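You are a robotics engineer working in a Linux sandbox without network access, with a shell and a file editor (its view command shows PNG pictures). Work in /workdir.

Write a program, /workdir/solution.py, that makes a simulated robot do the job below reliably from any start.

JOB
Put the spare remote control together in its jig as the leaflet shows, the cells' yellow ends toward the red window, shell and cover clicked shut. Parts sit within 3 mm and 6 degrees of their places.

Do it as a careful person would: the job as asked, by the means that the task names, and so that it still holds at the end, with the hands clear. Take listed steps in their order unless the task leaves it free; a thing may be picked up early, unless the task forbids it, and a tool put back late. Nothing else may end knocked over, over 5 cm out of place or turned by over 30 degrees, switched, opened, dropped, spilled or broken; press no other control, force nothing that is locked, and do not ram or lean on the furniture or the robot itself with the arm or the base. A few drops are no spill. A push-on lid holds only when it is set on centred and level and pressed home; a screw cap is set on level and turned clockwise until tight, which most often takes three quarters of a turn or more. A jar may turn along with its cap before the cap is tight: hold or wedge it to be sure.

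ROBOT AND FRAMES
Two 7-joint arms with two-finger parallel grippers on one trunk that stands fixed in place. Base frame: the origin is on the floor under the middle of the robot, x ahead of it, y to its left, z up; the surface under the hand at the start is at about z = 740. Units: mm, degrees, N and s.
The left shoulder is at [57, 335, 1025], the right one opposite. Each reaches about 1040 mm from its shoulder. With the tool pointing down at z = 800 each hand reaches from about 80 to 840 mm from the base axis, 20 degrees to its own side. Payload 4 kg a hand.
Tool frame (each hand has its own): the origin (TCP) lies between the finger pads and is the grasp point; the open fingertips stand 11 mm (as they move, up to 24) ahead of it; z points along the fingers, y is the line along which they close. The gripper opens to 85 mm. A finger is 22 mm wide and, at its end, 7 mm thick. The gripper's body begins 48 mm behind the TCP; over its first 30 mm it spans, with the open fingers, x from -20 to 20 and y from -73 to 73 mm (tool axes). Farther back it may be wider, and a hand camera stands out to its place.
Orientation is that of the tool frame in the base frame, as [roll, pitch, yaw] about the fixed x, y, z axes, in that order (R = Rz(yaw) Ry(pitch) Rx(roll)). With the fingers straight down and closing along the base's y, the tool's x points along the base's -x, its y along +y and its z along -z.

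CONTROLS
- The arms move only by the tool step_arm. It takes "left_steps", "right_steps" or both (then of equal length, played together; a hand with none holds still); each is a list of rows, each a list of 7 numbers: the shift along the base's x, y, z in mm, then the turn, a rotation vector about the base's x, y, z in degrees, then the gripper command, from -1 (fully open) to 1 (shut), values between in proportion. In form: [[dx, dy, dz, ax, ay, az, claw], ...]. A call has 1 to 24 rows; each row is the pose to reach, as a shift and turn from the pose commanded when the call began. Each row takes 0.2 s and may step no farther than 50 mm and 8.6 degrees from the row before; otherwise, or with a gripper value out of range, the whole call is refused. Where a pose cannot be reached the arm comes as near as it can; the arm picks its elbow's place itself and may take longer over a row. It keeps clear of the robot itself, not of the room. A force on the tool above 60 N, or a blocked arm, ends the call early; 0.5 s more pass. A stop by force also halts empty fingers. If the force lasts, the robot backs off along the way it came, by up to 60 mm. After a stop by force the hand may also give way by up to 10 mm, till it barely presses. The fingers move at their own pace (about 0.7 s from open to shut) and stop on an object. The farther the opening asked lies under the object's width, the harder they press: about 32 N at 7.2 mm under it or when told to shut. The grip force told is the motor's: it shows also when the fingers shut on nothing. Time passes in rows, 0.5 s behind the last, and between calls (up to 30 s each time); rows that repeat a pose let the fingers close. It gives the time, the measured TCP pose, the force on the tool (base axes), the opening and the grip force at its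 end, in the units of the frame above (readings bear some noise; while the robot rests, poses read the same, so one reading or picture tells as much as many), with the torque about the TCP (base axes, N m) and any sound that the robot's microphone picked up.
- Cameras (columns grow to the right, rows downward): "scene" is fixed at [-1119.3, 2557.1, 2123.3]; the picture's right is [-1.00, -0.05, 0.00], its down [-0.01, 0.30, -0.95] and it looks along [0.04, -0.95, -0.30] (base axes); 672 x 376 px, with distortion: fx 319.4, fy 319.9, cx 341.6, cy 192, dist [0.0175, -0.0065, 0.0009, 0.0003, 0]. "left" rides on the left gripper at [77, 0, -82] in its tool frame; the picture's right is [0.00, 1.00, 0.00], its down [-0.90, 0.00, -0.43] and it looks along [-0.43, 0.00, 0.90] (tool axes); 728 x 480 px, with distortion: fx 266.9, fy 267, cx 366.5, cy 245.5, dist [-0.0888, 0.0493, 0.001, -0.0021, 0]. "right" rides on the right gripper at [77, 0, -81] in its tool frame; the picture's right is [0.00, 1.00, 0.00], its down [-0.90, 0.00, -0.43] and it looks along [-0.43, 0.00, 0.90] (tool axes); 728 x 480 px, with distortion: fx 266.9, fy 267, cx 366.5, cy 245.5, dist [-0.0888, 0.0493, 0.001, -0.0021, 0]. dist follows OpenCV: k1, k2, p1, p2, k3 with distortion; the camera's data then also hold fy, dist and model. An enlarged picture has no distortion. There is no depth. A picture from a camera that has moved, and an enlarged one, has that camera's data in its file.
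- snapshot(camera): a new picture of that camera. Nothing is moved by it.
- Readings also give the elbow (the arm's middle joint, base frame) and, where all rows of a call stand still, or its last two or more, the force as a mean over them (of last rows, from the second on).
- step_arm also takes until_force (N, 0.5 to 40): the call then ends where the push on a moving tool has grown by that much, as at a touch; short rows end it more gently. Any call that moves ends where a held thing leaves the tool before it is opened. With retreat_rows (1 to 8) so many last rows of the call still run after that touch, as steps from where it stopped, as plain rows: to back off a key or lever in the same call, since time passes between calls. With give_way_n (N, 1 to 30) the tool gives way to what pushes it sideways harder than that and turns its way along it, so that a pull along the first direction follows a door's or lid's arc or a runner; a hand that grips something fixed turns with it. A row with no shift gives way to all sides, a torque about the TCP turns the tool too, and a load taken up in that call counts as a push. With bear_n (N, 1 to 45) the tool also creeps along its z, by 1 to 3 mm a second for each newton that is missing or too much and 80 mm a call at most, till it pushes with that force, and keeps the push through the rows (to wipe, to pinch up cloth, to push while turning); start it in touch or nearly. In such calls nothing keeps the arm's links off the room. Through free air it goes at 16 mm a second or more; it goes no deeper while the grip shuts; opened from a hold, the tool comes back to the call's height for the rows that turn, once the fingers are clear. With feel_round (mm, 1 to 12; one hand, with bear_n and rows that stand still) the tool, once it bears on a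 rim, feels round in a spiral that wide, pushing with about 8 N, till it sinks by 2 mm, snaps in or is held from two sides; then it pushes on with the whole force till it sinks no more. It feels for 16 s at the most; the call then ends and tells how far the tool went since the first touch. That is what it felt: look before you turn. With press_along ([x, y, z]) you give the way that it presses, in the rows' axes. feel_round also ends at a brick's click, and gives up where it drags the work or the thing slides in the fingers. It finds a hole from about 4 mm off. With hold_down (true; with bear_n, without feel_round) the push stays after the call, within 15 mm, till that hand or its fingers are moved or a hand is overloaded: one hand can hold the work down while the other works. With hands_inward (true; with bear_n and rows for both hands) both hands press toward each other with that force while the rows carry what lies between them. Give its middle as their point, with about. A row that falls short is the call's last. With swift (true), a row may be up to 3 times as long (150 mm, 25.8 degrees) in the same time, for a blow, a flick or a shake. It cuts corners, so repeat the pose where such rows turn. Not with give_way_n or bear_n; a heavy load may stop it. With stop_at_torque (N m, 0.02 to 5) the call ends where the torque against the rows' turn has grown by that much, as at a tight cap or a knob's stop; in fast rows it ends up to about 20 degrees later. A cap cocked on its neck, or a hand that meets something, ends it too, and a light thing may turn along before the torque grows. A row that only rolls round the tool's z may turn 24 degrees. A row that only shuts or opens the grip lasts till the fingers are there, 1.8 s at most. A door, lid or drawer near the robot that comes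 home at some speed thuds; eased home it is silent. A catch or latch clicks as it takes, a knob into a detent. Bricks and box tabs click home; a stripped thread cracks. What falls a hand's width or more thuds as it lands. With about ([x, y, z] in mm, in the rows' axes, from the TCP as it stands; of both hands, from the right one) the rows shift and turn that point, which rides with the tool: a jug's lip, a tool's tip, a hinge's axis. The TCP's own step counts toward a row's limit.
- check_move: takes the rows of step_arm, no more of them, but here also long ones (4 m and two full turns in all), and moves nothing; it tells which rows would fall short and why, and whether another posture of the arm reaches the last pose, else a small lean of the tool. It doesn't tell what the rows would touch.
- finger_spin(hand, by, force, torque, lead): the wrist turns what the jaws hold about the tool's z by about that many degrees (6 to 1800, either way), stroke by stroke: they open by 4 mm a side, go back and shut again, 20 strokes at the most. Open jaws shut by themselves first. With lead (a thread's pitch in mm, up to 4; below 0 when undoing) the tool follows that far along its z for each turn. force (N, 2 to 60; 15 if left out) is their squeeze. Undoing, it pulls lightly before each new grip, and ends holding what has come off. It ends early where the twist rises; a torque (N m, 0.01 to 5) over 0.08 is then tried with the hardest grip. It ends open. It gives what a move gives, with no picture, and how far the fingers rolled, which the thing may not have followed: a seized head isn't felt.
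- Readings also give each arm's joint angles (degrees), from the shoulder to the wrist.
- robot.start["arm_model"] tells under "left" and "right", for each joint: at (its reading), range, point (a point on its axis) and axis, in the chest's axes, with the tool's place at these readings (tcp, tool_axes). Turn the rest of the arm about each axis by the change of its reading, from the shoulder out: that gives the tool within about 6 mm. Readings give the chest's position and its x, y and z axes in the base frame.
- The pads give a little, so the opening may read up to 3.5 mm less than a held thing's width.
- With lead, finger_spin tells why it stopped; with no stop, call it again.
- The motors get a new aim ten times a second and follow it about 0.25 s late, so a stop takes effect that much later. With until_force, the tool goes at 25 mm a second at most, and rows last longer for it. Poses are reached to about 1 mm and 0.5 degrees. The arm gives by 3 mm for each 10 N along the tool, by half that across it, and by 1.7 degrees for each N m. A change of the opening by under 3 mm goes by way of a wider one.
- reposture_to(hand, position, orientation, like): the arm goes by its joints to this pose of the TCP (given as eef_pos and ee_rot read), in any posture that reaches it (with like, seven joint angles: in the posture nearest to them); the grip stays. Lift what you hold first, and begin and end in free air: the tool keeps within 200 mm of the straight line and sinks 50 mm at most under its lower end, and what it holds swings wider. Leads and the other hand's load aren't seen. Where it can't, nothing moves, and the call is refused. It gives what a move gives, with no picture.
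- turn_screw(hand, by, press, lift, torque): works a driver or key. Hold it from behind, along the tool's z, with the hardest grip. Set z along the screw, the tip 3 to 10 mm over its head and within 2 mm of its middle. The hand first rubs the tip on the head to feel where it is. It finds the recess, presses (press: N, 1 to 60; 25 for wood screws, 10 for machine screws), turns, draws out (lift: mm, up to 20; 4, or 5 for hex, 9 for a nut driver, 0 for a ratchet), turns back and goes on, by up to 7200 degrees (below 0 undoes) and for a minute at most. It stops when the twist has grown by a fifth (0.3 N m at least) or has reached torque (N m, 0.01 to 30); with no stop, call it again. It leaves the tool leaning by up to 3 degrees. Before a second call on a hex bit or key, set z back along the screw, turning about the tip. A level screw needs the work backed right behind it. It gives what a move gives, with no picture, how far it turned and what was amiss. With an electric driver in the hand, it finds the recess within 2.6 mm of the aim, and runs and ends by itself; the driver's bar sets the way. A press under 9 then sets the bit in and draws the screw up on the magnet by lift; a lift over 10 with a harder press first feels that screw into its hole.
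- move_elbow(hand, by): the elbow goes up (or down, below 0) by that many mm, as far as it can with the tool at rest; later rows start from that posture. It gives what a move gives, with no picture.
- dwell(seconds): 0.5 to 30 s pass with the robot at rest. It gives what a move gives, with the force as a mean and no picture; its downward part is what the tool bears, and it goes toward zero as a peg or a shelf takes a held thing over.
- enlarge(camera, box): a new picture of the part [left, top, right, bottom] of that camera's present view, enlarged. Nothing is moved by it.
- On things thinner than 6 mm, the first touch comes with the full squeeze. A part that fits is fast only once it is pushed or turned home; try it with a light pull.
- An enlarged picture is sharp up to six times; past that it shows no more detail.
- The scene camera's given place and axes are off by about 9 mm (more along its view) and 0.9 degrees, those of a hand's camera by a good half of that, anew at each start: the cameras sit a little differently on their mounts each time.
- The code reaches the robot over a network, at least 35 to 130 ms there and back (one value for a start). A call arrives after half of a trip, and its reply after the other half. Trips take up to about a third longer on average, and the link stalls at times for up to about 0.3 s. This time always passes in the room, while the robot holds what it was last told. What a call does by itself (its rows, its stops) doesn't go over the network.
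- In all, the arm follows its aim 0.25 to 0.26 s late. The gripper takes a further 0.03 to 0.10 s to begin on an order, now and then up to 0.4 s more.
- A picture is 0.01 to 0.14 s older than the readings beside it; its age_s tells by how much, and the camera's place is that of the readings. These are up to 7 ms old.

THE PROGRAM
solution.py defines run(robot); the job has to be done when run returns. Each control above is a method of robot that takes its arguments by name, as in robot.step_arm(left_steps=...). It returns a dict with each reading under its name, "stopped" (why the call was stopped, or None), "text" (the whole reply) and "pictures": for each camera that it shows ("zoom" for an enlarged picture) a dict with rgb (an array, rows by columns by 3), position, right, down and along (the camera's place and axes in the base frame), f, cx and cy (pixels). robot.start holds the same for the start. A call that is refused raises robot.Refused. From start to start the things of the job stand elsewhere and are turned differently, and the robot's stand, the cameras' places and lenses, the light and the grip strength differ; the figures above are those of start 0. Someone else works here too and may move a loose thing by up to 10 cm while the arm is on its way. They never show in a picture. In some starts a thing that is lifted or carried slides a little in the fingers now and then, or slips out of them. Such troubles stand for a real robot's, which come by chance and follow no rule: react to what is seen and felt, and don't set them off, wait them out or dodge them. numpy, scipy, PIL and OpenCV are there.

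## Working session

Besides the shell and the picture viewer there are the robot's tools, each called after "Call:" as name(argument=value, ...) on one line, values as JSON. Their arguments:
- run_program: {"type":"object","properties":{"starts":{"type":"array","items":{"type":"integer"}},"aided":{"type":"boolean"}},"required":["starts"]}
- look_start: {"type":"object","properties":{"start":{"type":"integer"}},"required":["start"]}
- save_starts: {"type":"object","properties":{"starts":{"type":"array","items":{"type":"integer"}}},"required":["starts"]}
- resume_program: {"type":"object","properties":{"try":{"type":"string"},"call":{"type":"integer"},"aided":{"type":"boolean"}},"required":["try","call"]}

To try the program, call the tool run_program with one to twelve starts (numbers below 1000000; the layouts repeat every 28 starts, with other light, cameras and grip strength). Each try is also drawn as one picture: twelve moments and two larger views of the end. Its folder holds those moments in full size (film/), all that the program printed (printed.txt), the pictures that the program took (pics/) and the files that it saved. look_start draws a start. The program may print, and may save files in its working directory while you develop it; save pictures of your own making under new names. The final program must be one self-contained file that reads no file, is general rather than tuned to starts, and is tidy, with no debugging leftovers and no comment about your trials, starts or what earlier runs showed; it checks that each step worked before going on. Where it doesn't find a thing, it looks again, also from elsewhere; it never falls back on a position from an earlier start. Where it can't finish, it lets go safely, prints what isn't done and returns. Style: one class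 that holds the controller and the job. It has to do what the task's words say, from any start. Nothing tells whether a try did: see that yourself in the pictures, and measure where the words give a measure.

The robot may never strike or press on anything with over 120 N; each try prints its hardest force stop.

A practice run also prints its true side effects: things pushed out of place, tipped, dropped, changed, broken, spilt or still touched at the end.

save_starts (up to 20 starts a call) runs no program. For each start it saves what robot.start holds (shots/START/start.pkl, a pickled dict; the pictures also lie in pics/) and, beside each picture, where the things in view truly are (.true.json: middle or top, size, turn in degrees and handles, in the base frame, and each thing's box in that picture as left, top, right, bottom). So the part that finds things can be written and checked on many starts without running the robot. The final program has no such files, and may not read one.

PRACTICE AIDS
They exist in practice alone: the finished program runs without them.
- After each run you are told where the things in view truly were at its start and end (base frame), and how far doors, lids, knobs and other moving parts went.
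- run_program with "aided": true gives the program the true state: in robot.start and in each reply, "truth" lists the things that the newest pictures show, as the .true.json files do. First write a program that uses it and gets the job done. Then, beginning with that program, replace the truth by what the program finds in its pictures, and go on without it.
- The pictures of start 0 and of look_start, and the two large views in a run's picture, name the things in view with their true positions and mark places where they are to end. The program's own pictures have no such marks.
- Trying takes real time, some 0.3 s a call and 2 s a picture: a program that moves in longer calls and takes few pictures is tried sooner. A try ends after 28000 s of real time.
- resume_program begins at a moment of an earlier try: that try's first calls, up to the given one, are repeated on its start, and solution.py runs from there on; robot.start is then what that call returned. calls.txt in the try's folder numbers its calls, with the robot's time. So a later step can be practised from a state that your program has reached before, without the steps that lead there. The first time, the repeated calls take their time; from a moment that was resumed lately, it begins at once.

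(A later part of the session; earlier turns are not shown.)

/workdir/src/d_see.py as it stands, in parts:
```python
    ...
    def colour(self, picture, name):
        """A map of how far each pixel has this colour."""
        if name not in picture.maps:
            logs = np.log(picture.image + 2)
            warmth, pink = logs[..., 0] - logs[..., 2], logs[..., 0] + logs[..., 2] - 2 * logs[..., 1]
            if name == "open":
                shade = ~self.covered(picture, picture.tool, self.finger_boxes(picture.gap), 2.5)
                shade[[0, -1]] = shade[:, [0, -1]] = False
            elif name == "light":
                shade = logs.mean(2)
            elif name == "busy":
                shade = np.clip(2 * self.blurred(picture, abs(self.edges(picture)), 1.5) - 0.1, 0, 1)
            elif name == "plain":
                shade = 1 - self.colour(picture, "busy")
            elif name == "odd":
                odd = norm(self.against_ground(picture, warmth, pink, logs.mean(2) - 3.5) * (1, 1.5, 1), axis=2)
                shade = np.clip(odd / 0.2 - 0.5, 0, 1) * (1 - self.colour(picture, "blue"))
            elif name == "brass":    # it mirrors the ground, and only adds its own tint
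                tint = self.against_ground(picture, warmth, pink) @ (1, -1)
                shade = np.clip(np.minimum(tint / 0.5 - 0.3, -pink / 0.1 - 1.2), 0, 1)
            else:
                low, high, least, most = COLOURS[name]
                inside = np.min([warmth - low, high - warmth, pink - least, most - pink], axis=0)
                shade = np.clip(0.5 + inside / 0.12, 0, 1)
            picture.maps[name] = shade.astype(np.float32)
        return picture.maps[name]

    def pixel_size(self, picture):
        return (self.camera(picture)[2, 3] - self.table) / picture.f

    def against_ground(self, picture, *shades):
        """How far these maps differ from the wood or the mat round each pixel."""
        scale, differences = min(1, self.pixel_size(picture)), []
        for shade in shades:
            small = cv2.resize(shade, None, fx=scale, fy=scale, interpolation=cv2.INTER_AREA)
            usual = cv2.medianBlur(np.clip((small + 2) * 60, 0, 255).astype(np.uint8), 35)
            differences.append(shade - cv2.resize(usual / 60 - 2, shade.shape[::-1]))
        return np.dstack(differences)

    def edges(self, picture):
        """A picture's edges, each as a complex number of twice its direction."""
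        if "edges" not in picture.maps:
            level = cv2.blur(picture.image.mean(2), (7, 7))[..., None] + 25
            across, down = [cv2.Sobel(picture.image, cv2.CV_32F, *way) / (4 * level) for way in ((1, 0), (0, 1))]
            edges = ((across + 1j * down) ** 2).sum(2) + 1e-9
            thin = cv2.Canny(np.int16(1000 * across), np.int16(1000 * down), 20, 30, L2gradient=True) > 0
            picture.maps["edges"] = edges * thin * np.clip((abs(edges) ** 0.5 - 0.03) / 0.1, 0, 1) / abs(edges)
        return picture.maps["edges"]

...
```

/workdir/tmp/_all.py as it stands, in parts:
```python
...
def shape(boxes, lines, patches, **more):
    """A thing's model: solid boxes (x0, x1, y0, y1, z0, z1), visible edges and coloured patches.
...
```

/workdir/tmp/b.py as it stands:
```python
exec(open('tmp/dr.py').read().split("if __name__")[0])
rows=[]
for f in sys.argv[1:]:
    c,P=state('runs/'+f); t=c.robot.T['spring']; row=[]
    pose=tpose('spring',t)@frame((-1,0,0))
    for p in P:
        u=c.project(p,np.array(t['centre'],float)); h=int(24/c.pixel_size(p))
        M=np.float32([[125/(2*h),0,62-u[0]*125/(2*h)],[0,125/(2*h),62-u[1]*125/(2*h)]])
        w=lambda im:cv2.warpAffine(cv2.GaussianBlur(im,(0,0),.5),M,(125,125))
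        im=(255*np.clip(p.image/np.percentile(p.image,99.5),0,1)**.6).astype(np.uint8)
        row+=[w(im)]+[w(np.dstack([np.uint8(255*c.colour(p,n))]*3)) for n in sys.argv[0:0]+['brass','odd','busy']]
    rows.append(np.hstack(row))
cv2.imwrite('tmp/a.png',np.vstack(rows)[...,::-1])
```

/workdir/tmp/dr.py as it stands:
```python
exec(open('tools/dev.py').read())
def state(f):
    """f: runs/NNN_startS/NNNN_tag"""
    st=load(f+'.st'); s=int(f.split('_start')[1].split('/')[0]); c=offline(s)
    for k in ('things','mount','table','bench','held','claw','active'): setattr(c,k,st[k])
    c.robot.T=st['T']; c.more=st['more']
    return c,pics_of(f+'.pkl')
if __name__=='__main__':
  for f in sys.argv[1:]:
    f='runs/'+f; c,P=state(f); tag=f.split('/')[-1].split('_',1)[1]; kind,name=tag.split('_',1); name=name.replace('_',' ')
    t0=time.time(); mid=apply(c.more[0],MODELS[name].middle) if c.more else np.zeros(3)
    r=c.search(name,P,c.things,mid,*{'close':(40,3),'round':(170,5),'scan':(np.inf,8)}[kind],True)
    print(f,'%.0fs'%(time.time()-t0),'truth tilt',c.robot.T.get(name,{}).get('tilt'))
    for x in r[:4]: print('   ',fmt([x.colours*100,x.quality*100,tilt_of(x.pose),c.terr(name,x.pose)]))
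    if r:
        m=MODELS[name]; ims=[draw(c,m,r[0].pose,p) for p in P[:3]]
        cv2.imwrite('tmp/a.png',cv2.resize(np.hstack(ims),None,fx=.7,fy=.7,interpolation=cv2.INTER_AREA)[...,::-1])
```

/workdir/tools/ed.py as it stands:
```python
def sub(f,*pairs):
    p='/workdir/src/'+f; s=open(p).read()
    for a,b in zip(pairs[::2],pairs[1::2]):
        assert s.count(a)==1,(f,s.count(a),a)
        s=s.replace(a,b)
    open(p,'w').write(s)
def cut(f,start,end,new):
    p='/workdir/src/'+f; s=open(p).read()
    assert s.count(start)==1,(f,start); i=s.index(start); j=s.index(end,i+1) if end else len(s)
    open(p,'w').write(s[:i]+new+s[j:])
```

View /workdir/tmp/a.png

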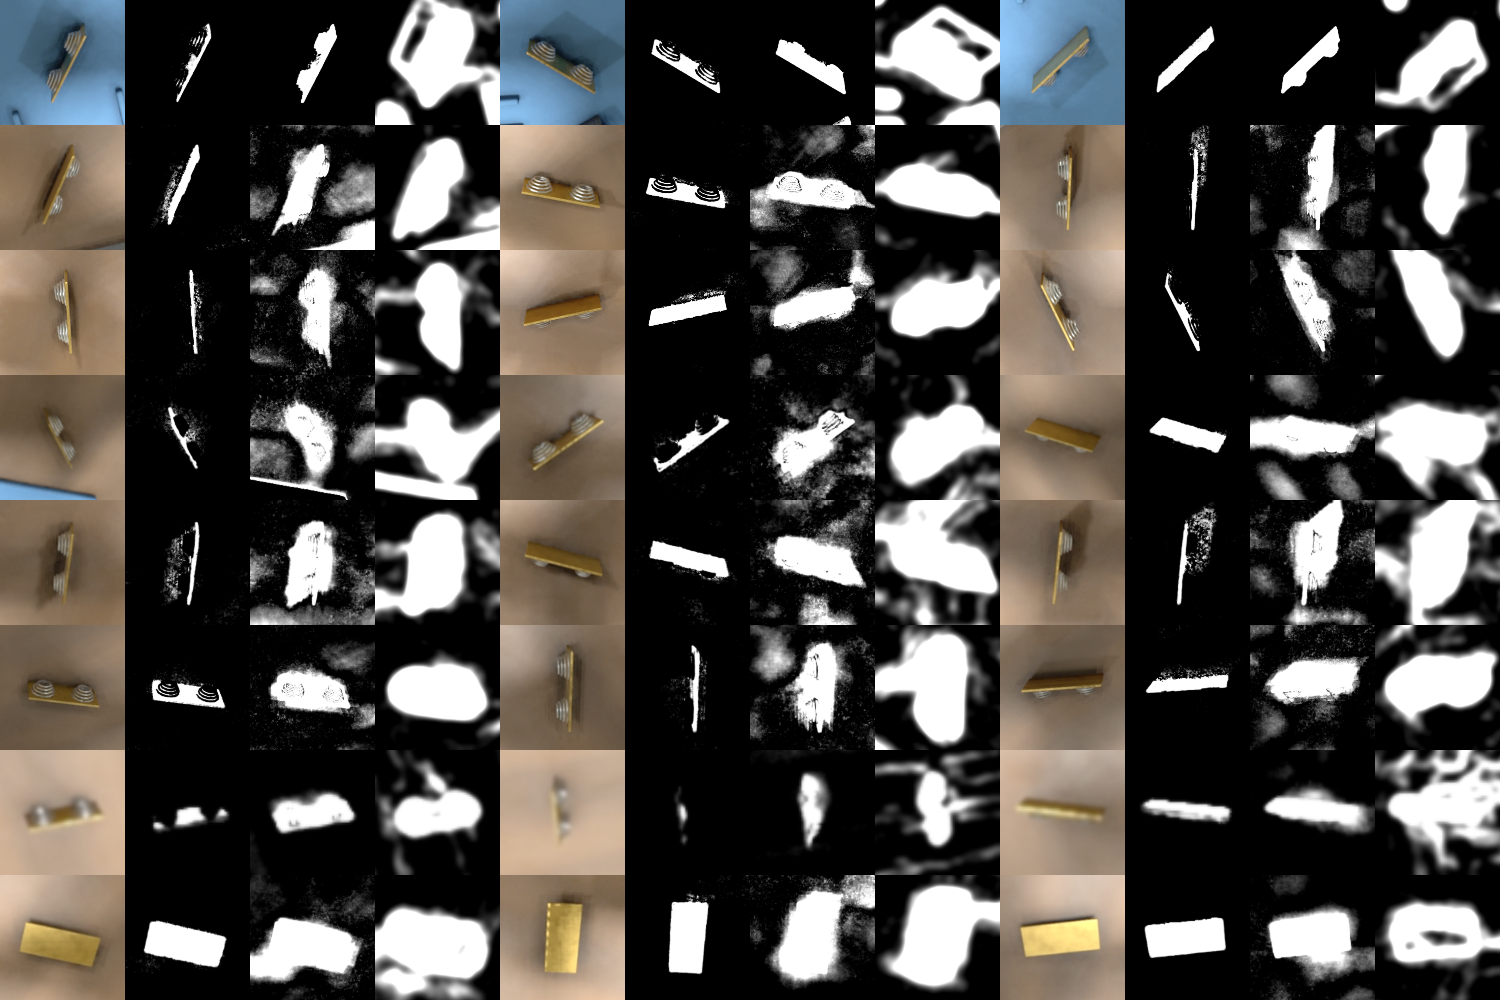

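```bash
cd /workdir; export OMP_NUM_THREADS=1; python3 - <<'EOF'
exec(open('tools/ed.py').read())
cut('d_see.py','            elif name == "odd":','            else:\n                low, high','''            elif name == "brass":    # it mirrors the ground, and only adds its own tint
                tint = warmth - pink - self.ground(picture, warmth - pink)
                shade = np.clip(np.minimum(tint / 0.5 - 0.3, -pink / 0.1 - 1.2), 0, 1)
            elif name == "steel":    # greyer than the ground, or brighter if that is grey too
                ground, light = abs(self.ground(picture, warmth)), logs.mean(2) - 3.5
                excess = np.where(ground > 0.3, ground - abs(warmth), (light - self.ground(picture, light)) / 3)
                shade = np.clip(excess / 0.1 - 0.5, 0, 1) * np.clip(pink / 0.1 + 3.5, 0, 1)
''')
cut('d_see.py','    def against_ground(','    def edges(self','''    def ground(self, picture, shade):
        """A map without its small things: the usual value within some 17 mm of each pixel."""
        scale = min(1, self.pixel_size(picture))
        small = cv2.resize(shade, None, fx=scale, fy=scale, interpolation=cv2.INTER_AREA)
        usual = cv2.medianBlur(np.clip((small + 2) * 60, 0, 255).astype(np.uint8), 35)
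        return cv2.resize(usual / 60 - 2, shade.shape[::-1])

''')
EOF
sed -i "s/\['brass','odd','busy'\]/['brass','steel','pale']/" tmp/b.py; python3 tmp/b.py 020_start28/0292_close_spring 020_start30/0314_close_spring 025_start38/0370_close_spring 025_start41/0507_close_spring 025_start42/0586_close_spring 025_start41/0464_round_spring 025_start40/0366_close_spring 2>&1 | tail -1; ls runs/025_start40/*spring.pkl
```

```text
FileNotFoundError: [Errno 2] No such file or directory: 'runs/025_start40/0366_close_spring.st'
runs/025_start40/0374_close_spring.pkl
runs/025_start40/0388_held_spring.pkl
runs/025_start40/0392_held_spring.pkl
runs/025_start40/0407_set_spring.pkl
```

```bash
cd /workdir; ls; wc -l src/*.py; cat src/a_head.py src/b_data.py
```

```text
__pycache__
pics
runs
shots
solution.py
src
start0
tmp
tools
  182 src/a_head.py
  146 src/b_data.py
  215 src/c_motion.py
  358 src/d_see.py
   50 src/dev0.py
   41 src/dev1.py
   18 src/dev2.py
   36 src/dev3.py
   27 src/dev4.py
   45 src/dev5.py
    7 src/dev6.py
  140 src/e_look.py
  106 src/f_plan.py
  140 src/g_handle.py
  198 src/h_job.py
 1709 total
"""Puts the spare remote control together in its jig.

Poses are 4 x 4 matrices, lengths are mm and angles are degrees. Each thing has its own frame:
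x runs toward the window end, z is up, and the origin lies in the middle of its underside
(for a cell, on its axis). Things are found by colour and then measured by fitting their edges.
"""
import re
from itertools import product
from types import SimpleNamespace

import cv2
import numpy as np
from numpy.linalg import inv, norm
from scipy.optimize import least_squares
from scipy.spatial.transform import Rotation


def frame(at=(0, 0, 0), yaw=0.0, pitch=0.0, roll=0.0):
    pose = np.eye(4)
    pose[:3, :3] = Rotation.from_euler("xyz", (roll, pitch, yaw), degrees=True).as_matrix()
    pose[:3, 3] = at
    return pose


def twist(step):
    """The pose that a shift and a rotation vector (six numbers) lead to."""
    pose = np.eye(4)
    pose[:3, :3] = cv2.Rodrigues(np.radians(np.asarray(step[3:], float)))[0]
    pose[:3, 3] = step[:3]
    return pose


def twists(steps):
    """The same for a whole array of steps."""
    poses = np.tile(np.eye(4), steps.shape[:-1] + (1, 1))
    poses[..., :3, :3].flat = Rotation.from_rotvec(steps[..., 3:].reshape(-1, 3), degrees=True).as_matrix()
    poses[..., :3, 3] = steps[..., :3]
    return poses


def untwist(pose):
    return np.r_[pose[:3, 3], Rotation.from_matrix(pose[:3, :3]).as_rotvec(degrees=True)]


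def apply(pose, points):
    return np.asarray(points, float) @ pose[:3, :3].T + pose[:3, 3]


def placed(poses, points):
    """The points as each of these poses places them."""
    return points @ poses[:, :3, :3].transpose(0, 2, 1) + poses[:, None, :3, 3]


def batches(poses):
    return np.split(poses, range(2000, len(poses), 2000))


def distinct(model, poses, apart, count):
    """The first so many poses of a thing that lie this far apart."""
    ends, chosen = placed(poses, model.corners[[0, -1]]), []
    for index, end in enumerate(ends):
        if len(chosen) < count and (abs(ends[chosen] - end).max((1, 2)) > apart).all():
            chosen.append(index)
    return poses[chosen]


def raised(pose, height):
    return frame((0, 0, height)) @ pose


def heading(vector):
    return np.degrees(np.arctan2(vector[1], vector[0]))


def angle_about(axis, first, second):
    return np.degrees(np.arctan2(axis @ np.cross(first, second), first @ second))


def tilt_of(pose):
    return np.degrees(np.arccos(np.clip(pose[2, 2], -1, 1)))


def loop(*corners):
    return list(zip(corners, corners[1:] + corners[:1]))


def flat(x0, x1, y0, y1, z):
    return loop((x0, y0, z), (x1, y0, z), (x1, y1, z), (x0, y1, z))


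def cage(x0, x1, y0, y1, z0, z1):
    posts = [((x, y, z0), (x, y, z1)) for x in (x0, x1) for y in (y0, y1)]
    return flat(x0, x1, y0, y1, z0) + flat(x0, x1, y0, y1, z1) + posts


def ring(x, y, z, radius):
    outer = radius / np.cos(np.pi / 10)
    return loop(*[(x + outer * np.cos(a), y + outer * np.sin(a), z) for a in np.arange(10) * np.pi / 5])


def both_sides(lines, axis=1):
    """These lines and their mirror images across one axis."""
    flip = np.where(np.arange(3) == axis, -1, 1)
    return lines + [(flip * a, flip * b) for a, b in lines]


def both_boxes(boxes, axis=1):
    mirrored = np.array(boxes, float)
    mirrored[:, 2 * axis:2 * axis + 2] = -mirrored[:, 2 * axis:2 * axis + 2][:, ::-1]
    return list(boxes) + mirrored.tolist()


def corners_of(boxes):
    return np.array([[(x, y, z) for x in box[:2] for y in box[2:4] for z in box[4:]] for box in boxes])


def spread(x0, x1, y0, y1, z0, z1=None, step=7.0):
    """Points that fill a box, or a level rectangle."""
    spans = ((x0, x1), (y0, y1), (z0, z0 if z1 is None else z1))
    axes = [np.linspace(low, high, int(np.ceil((high - low) / step)) + 1) for low, high in spans]
    return np.stack(np.meshgrid(*axes), -1).reshape(-1, 3)


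def along(lines, step):
    """Points along these lines, and the lines' directions there."""
    points, ways = [], []
    for a, b in np.array(lines, float):
        count = max(1, int(norm(b - a) / step))
        points.append(a + (np.arange(count)[:, None] + 0.5) / count * (b - a))
        ways.append(np.tile((b - a) / norm(b - a), (count, 1)))
    return np.vstack(points), np.vstack(ways)


def outline(colour, x0, x1, y0, y1, z, weight=1.0):
    """Patches that tell of a rectangle in this colour with other colours round it."""
    step = (x1 - x0 + y1 - y0) / 12
    inner, outer = [np.vstack([along(flat(x0 - by, x1 + by, y0 - by, y1 + by, z), step)[0] for by in margins])
                    for margins in ((-1, -min(5, 0.4 * (x1 - x0))), (1.5, 5))]
    return [(colour, weight, inner), (colour, -weight, outer)]


def crossed(boxes, points, eye, margin=0.0, beyond=False):
    """Whether a box lies between each point and the eye, or also beyond the point."""
    rays = (eye - points)[:, None]
    rays = np.where(abs(rays) < 1e-9, 1e-9, rays)
    first = (boxes[:, 0::2] - margin - points[:, None]) / rays
    second = (boxes[:, 1::2] + margin - points[:, None]) / rays
    enter, leave = np.minimum(first, second).max(2), np.maximum(first, second).min(2)
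    return ((enter < leave) & (enter < 1) & ((leave > 0) | beyond)).any(1)


def shape(boxes, lines, patches, **more):
    """A thing's model: solid boxes (x0, x1, y0, y1, z0, z1), visible edges and coloured patches.

    A patch is a colour, a weight and points. The first one is what the search begins with.
    """
    boxes = np.array(boxes, float)
    points, ways = along(lines, 2.5)
    low, high = boxes[:, 0::2].min(0), boxes[:, 1::2].max(0)
    more = dict(lines=lines, turns=(0, 180), round=False, level=False, base=3.0, stance=np.eye(4)) | more
    return SimpleNamespace(boxes=boxes, points=points, ways=ways, low=low, high=high, middle=(low + high) / 2,
                           corners=corners_of([np.c_[low, high].ravel()])[0],
                           hull=along(cage(*np.c_[low, high].ravel()), 6)[0], 
                           bulk=np.vstack([spread(*box) for box in boxes]),
                           patches=[(c, w, np.array(p, float)) for c, w, p in patches], **more)


def fallen(model, **turn):
    """The model of a thing that has fallen over. Its stance is the pose of the thing's own frame in it."""
    corners = apply(frame(**turn), model.corners)
    stance = frame(-np.r_[corners.mean(0)[:2], corners[:, 2].min()], **turn)
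    boxes = [np.c_[points.min(0), points.max(0)].ravel() for points in apply(stance, corners_of(model.boxes))]
    patches = [(colour, weight, apply(stance, points)) for colour, weight, points in model.patches]
    return shape(boxes, apply(stance, model.lines), patches, turns=(0,), stance=stance)


def mat(rests, covered_rests=()):
    lines = flat(-120, 120, -125, 125, 5) + [line for rest in rests for line in flat(*rest[:4], rest[5])]
    return shape([(-120, 120, -125, 125, 0, 5), *rests, *covered_rests], lines,
                 outline("blue", -120, 120, -125, 125, 5), turns=(0, 90, 180, 270), level=True, base=0.0)


HANDS = ("left", "right")
UP = np.array([0.0, 0.0, 1.0])
DOWN = frame(pitch=180)     # the tool pointing down, with its camera on the -x side
TABLE_HEIGHT = 740.0        # roughly; it is measured by touch
MOUNT_DOUBT = np.array([5, 5, 12, 0.6, 0.6, 0.6])    # how far a camera may be off its given place
NUDGES = ([(0, 0), (1, 0), (-1, 0)], [(0, 0), (0, 1), (0, -1), (1.8, 0), (-1.8, 0)])    # tried when a part meets a rim

# Each colour's range of log(R / B) and of log(R * B / G^2).
COLOURS = {
    "wood": (0.4, 1.0, -0.3, 0.3), "grey": (-0.45, 0.15, -0.3, 0.3), "pale": (-0.45, 0.36, -0.3, 0.3),
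    "blue": (-9, -0.55, -0.9, 0.5), "green": (-1.0, 0.35, -9, -0.42), "yellow": (0.55, 9, -9, -0.35),
    "red": (-0.4, 9, 0.4, 9),
}

POST_LINES = (
    loop((74.2, 29.5, 30), (74.2, 34.5, 30), (99, 34.5, 30), (99, 17, 30), (94, 17, 30), (94, 29.5, 30))
    + loop((74.2, 26.6, 12), (74.2, 34.5, 12), (99, 34.5, 12), (99, 17, 12), (91, 17, 12))[:-1]
    + [((x, y, 12), (x, y, top)) for x, y, top in
       ((74.2, 26.6, 27), (74.2, 34.5, 30), (99, 34.5, 30), (99, 17, 30), (91, 17, 27))])
JIG = shape(
    [(-118, 118, -50, 50, 0, 12)] + both_boxes([(-90, 90, 21.2, 26.4, 12, 16)] + both_boxes(
        [(74.2, 99, 26.6, 34.5, 12, 27), (74.2, 99, 29.5, 34.5, 27, 30),
         (91, 99, 17, 26.6, 12, 27), (94, 99, 17, 29.5, 27, 30)], 0)),
    both_sides(both_sides(POST_LINES, 0) + [((-72, y, 16), (72, y, 16)) for y in (21.2, 26.4)])
    + loop((48, -35.3, 12), (48, -48.2, 12), (69, -41.7, 12)),
    [("yellow", 0.4, [(51, -39, 12), (51, -45, 12), (56, -42, 12), (62, -42, 12)])]
    + outline("grey", -118, 118, -50, 50, 11, 0.6), turns=(0,), level=True, base=0.0)

KEYPAD_MAT = mat(both_boxes([(45, 55, 65, 95, 5, 13)], 0), [(-40, 70, -17, 17, 5, 13), (-85, 85, -100, -60, 5, 13)])
BATTERY_MAT = mat([(43, 67, 65, 95, 5, 26), (45, 85, -18, 18, 5, 12.5), (-90, -40, 65, 95, 5, 9.5)]
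                  + [(-81, -49, y - 1.2, y + 1.2, 5, 7.5) for y in (-7.5, -22.5, -67.5, -82.5)])

KEYS = [(x, y) for x in (-46, -28, -10, 8, 26, 46) for y in (-14, 0, 14) if (x, y) != (46, 0)]
FRONT_SHELL = shape(
    [(-90, 90, -26, 26, 0, 2.3), (-90, -87.8, -26, 26, 0, 7.3), (79.8, 82, -26, 26, 0, 7.3),
     (87.8, 90, -26, 26, 0, 7.3)] + both_boxes([(-90, 90, 23.5, 26, 0, 7.3), (82, 87.8, 15.8, 26, 0, 7.3)]),
    cage(-90, 90, -26, 26, 0, 7.3) + flat(-87.8, 79.8, -23.5, 23.5, 2.3) + flat(82, 87.8, -15.8, 15.8, 7.3)
    + [line for x, y in KEYS for line in ring(x + 16, y, 2.3, 4.2)],
    outline("grey", -90, 90, -26, 26, 7) + outline("light", -90, 90, -26, 26, 7, 2), base=13.0)

KEYPAD = shape(
    [(-58, 57, -21.5, 21.5, 6, 7.3)] + [(x - 3, x + 3, y - 3, y + 3, 0, 6) for x, y in KEYS],
    flat(-58, 57, -21.5, 21.5, 7.3) + [line for x, y in KEYS for line in ring(x, y, 7.5, 2.3)],
    outline("grey", -58, 57, -21.5, 21.5, 7.3) + outline("light", -58, 57, -21.5, 21.5, 7.3, 2), base=13.0)

BOARD = shape(
    [(-82.5, 82.5, -22.5, 22.5, 0, 1.6), (-7.6, 7.6, -5.8, 5.8, 1.6, 13.6)],
    flat(-82.5, 82.5, -22.5, 22.5, 1.6) + cage(-7.6, 7.6, -5.8, 5.8, 1.6, 13.6) + flat(27, 45, -3.8, 3.8, 3),
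    outline("green", -82.5, 82.5, -22.5, 22.5, 1.6), base=10.0)

WINDOW = shape([(-2.4, 2.4, -15, 15, 0, 21)], cage(-2.4, 2.4, -15, 15, 0, 21),
               [("red", 1, spread(0, 0, -14, 14, 2, 20))]
               + [("red", -0.5, outline("red", -2.4, 2.4, -15, 15, z)[1][2]) for z in (0, 21)], turns=(0,), base=5.0)

BACK_SHELL = shape(
    [(-32, 90, -26, 26, 17, 19.3), (-32, -30, -26, 26, 0, 17), (88, 90, -26, 26, 0, 17), (-90, -32, -26, 26, 0, 2),
     (-90, -87.8, -23.2, 23.2, 0, 16.5), (-81, -35.5, -1.1, 1.1, 0, 8.8)]
    + both_boxes([(-90, -32, 17.5, 26, 0, 12.3), (-32, 90, 24, 26, 0, 17)]),
    flat(-30, 90, -26, 26, 19.3) + flat(-90, 90, -26, 26, 0) + flat(-5.3, 45, -15.2, 15.2, 19.4)
    + both_sides([((-88, 26, 12.3), (-32, 26, 12.3)), ((90, 26, 0), (90, 26, 19.3))])
    + [((-90, -23, 16.5), (-90, 23, 16.5))],
    outline("grey", -90, 90, -26, 26, 14)
    + [("light", 1.5, spread(-2, 42, -13, 13, 19.3)), ("light", -1.5, spread(52, 85, -20, 20, 19.3))])

COILS = [(x, side * 8.8 + radius * np.cos(a), 7 + radius * np.sin(a))
         for side in (-1, 1) for x, radius in ((-0.5, 3.2), (0.7, 2.7), (1.9, 2.2)) for a in (0, 0.8, 1.6, 2.4, 3.2)]
SPRING = shape(
    [(-2.5, -1.7, -15.5, 15.5, 0, 13.5)] + both_boxes([(-1.7, 0.3, 5.3, 12.3, 3.5, 10.5)]),
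    cage(-2.5, -1.7, -15.5, 15.5, 0, 13.5),
    [("brass", 1, spread(-2.1, -2.1, -15, 15, 0.6, 13.2, 3)),
     ("brass", -1, along(cage(-4, 0, -17, 17, -1.5, 15), 2)[0]),
     ("odd", 0.4, COILS), ("odd", -0.3, np.array(COILS) * (-1, 1, 1) - (4.2, 0, 0)),
     ("odd", -0.5, outline("odd", -5, 4, -17, 17, 7)[1][2])])

CELL = shape(
    [(-24.5, 24.2, -7, 7, -7, 7)],
    both_sides([((-24, 7, 0), (24, 7, 0))])
    + [((x, 7 * np.cos(a), 7 * np.sin(a)), (x, 7 * np.cos(a + 0.4), 7 * np.sin(a + 0.4)))
       for x in (-24.5, 9.8, 24.2) for a in np.arange(0.17, 2.6, 0.4)],
    [("yellow", 0.5, spread(11, 23, -5.5, 5.5, 0, step=4)), ("green", 0.5, spread(-23, 8, -5.5, 5.5, 0, step=4)),
     ("yellow", -0.5, outline("yellow", 8, 25.5, -7, 7, 0)[1][2]),
     ("green", -0.5, outline("green", -24.5, 12, -7, 7, 0)[1][2])], turns=(0,), round=True, base=9.0)

COVER = shape(
    [(-30, 30, -26, 26, 5, 7)] + both_boxes([(-30, 30, 24, 26, 0, 7)]),
    flat(-30, 30, -26, 26, 7) + both_sides([((-30, 26, 0), (30, 26, 0))])
    + [((x, y, 0), (x, y, 7)) for x in (-30, 30) for y in (-26, 26)],
    outline("grey", -30, 30, -26, 26, 6, 0.5) + outline("light", -30, 30, -26, 26, 6, -0.5)
    + [("busy", 0.3, spread(-5, 5, -9, 9, 7, step=4)),
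       ("plain", 0.5, np.vstack([along(flat(-x, x, -y, y, 7), 6)[0] for x, y in ((13, 17), (19, 17), (25, 21))]))],
    turns=(0, 90))

LEAFLET_FOOT = np.vstack([spread(-205, 205, y, y, 1.3 * y, step=25) for y in (4, 12)])
LEAFLET_ENDS = np.vstack([spread(x, x, 0, 14, 0) for x in (-228, -216, 216, 228)])
LEAFLET = shape(
    [(-210, 210, y, 193, 0, 1.45 * y + 30) for y in range(0, 180, 12)], flat(-210, 210, 0, 193, 0),
    [("pale", 1, LEAFLET_FOOT), ("pale", -0.7, spread(-205, 205, -12, -5, 0, step=30)), ("pale", -0.3, LEAFLET_ENDS),
     ("light", 1, LEAFLET_FOOT), ("light", -1, LEAFLET_ENDS)],
    turns=(0,), level=True, base=0.0)

# In the order in which they are sought: what is found is blanked out for those that follow.
MODELS = {
    "jig": JIG, "leaflet": LEAFLET, "front shell": FRONT_SHELL, "back shell": BACK_SHELL, "keypad": KEYPAD,
    "board": BOARD, "cover": COVER, "first cell": CELL, "second cell": CELL, "window": WINDOW, "spring": SPRING,
    "keypad mat": KEYPAD_MAT, "battery mat": BATTERY_MAT,
}
FALLEN = {"window": [fallen(WINDOW, pitch=90)], "spring": [fallen(SPRING, pitch=90), fallen(SPRING, pitch=-90)]}


def part(host, seat, grips, spare, depth, **more):
    """How a part is fitted: the thing it goes into, its place in that thing's frame, and how it is held.

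    A grip is the direction of the pads, the place of the fingertips on the part, and its width there;
    a spare grip serves only to bring the part nearer. Depth is how far above its place the part can
    first touch anything, and drop how far above it the fingers have to let go. A shove is the direction
    along x and the height in which the part is slid against a wall on its way down.
    """
    grips, spare = [[SimpleNamespace(turn=turn, at=np.array(at, float), width=width, cost=cost)
                     for turn, at, width in kind] for kind, cost in ((grips, 0), (spare, 3))]
    more = dict(turns=(0,), slides=(0,), squeeze=10.0, drop=0.0, shove=(0, 0), presses=(), clicks=False, force=15.0) | more
    return SimpleNamespace(host=host, seat=frame(seat), grips=grips, spare=spare, depth=depth, **more)


def cell(side, drop):
    return part("back shell", (-57.3, side * 8.8, 9), [(0, (0, 0, -2.5), 14)], [(90, (0.4, 0, -4), 49.8)], 17.5,
                slides=(0, -8, 8, -15, 15), drop=drop, shove=(1, 15), presses=[(0, 0, 7)], clicks=True)


# In the order of the leaflet.
PARTS = {
    "front shell": part("jig", (0, 0, 16.4), [(0, (0, 0, 0.8), 52)], [], 14, slides=(0, -20, 20, -45, 45)),
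    "keypad": part("front shell", (16, 0, -3.7), [(0, (0, 0, 2.5), 43)], [], 11, slides=(0, -15, 15, -35, 35),
                   drop=8.8, squeeze=5.0, presses=[(0, 0, 7.3)]),
    "board": part("front shell", (-4, 0, 3.8), [(0, (0, 0, 4), 11.6), (90, (0, 0, 4), 15.2)], [], 4,
                  presses=[(0, 0, 13.6)]),
    "window": part("front shell", (85, 0, 2.3), [(90, (0, 0, 11), 4.8)], [(0, (0, 0, 10), 30)], 5, turns=(0, 180),
                   presses=[(0, 0, 21)]),
    "back shell": part("front shell", (0, 0, 7.3), [(0, (8, 0, 5), 52)], [(90, (-88.9, 0, 9.8), 2.2)], 16,
                       slides=(0, -20, 20, 40), presses=[(0, 0, 19.3), (60, 0, 19.3)], clicks=True, force=35.0),
    "spring": part("back shell", (-85.2, 0, 2), [(90, (0, 0, 6.5), 4.9)], [(0, (-2.1, 0, 5), 31)], 15, drop=8.3,
                   shove=(-1, 8.3)),
    "first cell": cell(1, 6.3),
    "second cell": cell(-1, 9.7),
    "cover": part("back shell", (-60, 0, 12.3), [(0, (0, 0, 1.5), 52)], [(90, (0, 0, 1.5), 60)], 7, turns=(0, 180),
                  slides=(0, -12, 12), presses=[(0, 0, 7)], clicks=True, force=35.0),
}
```

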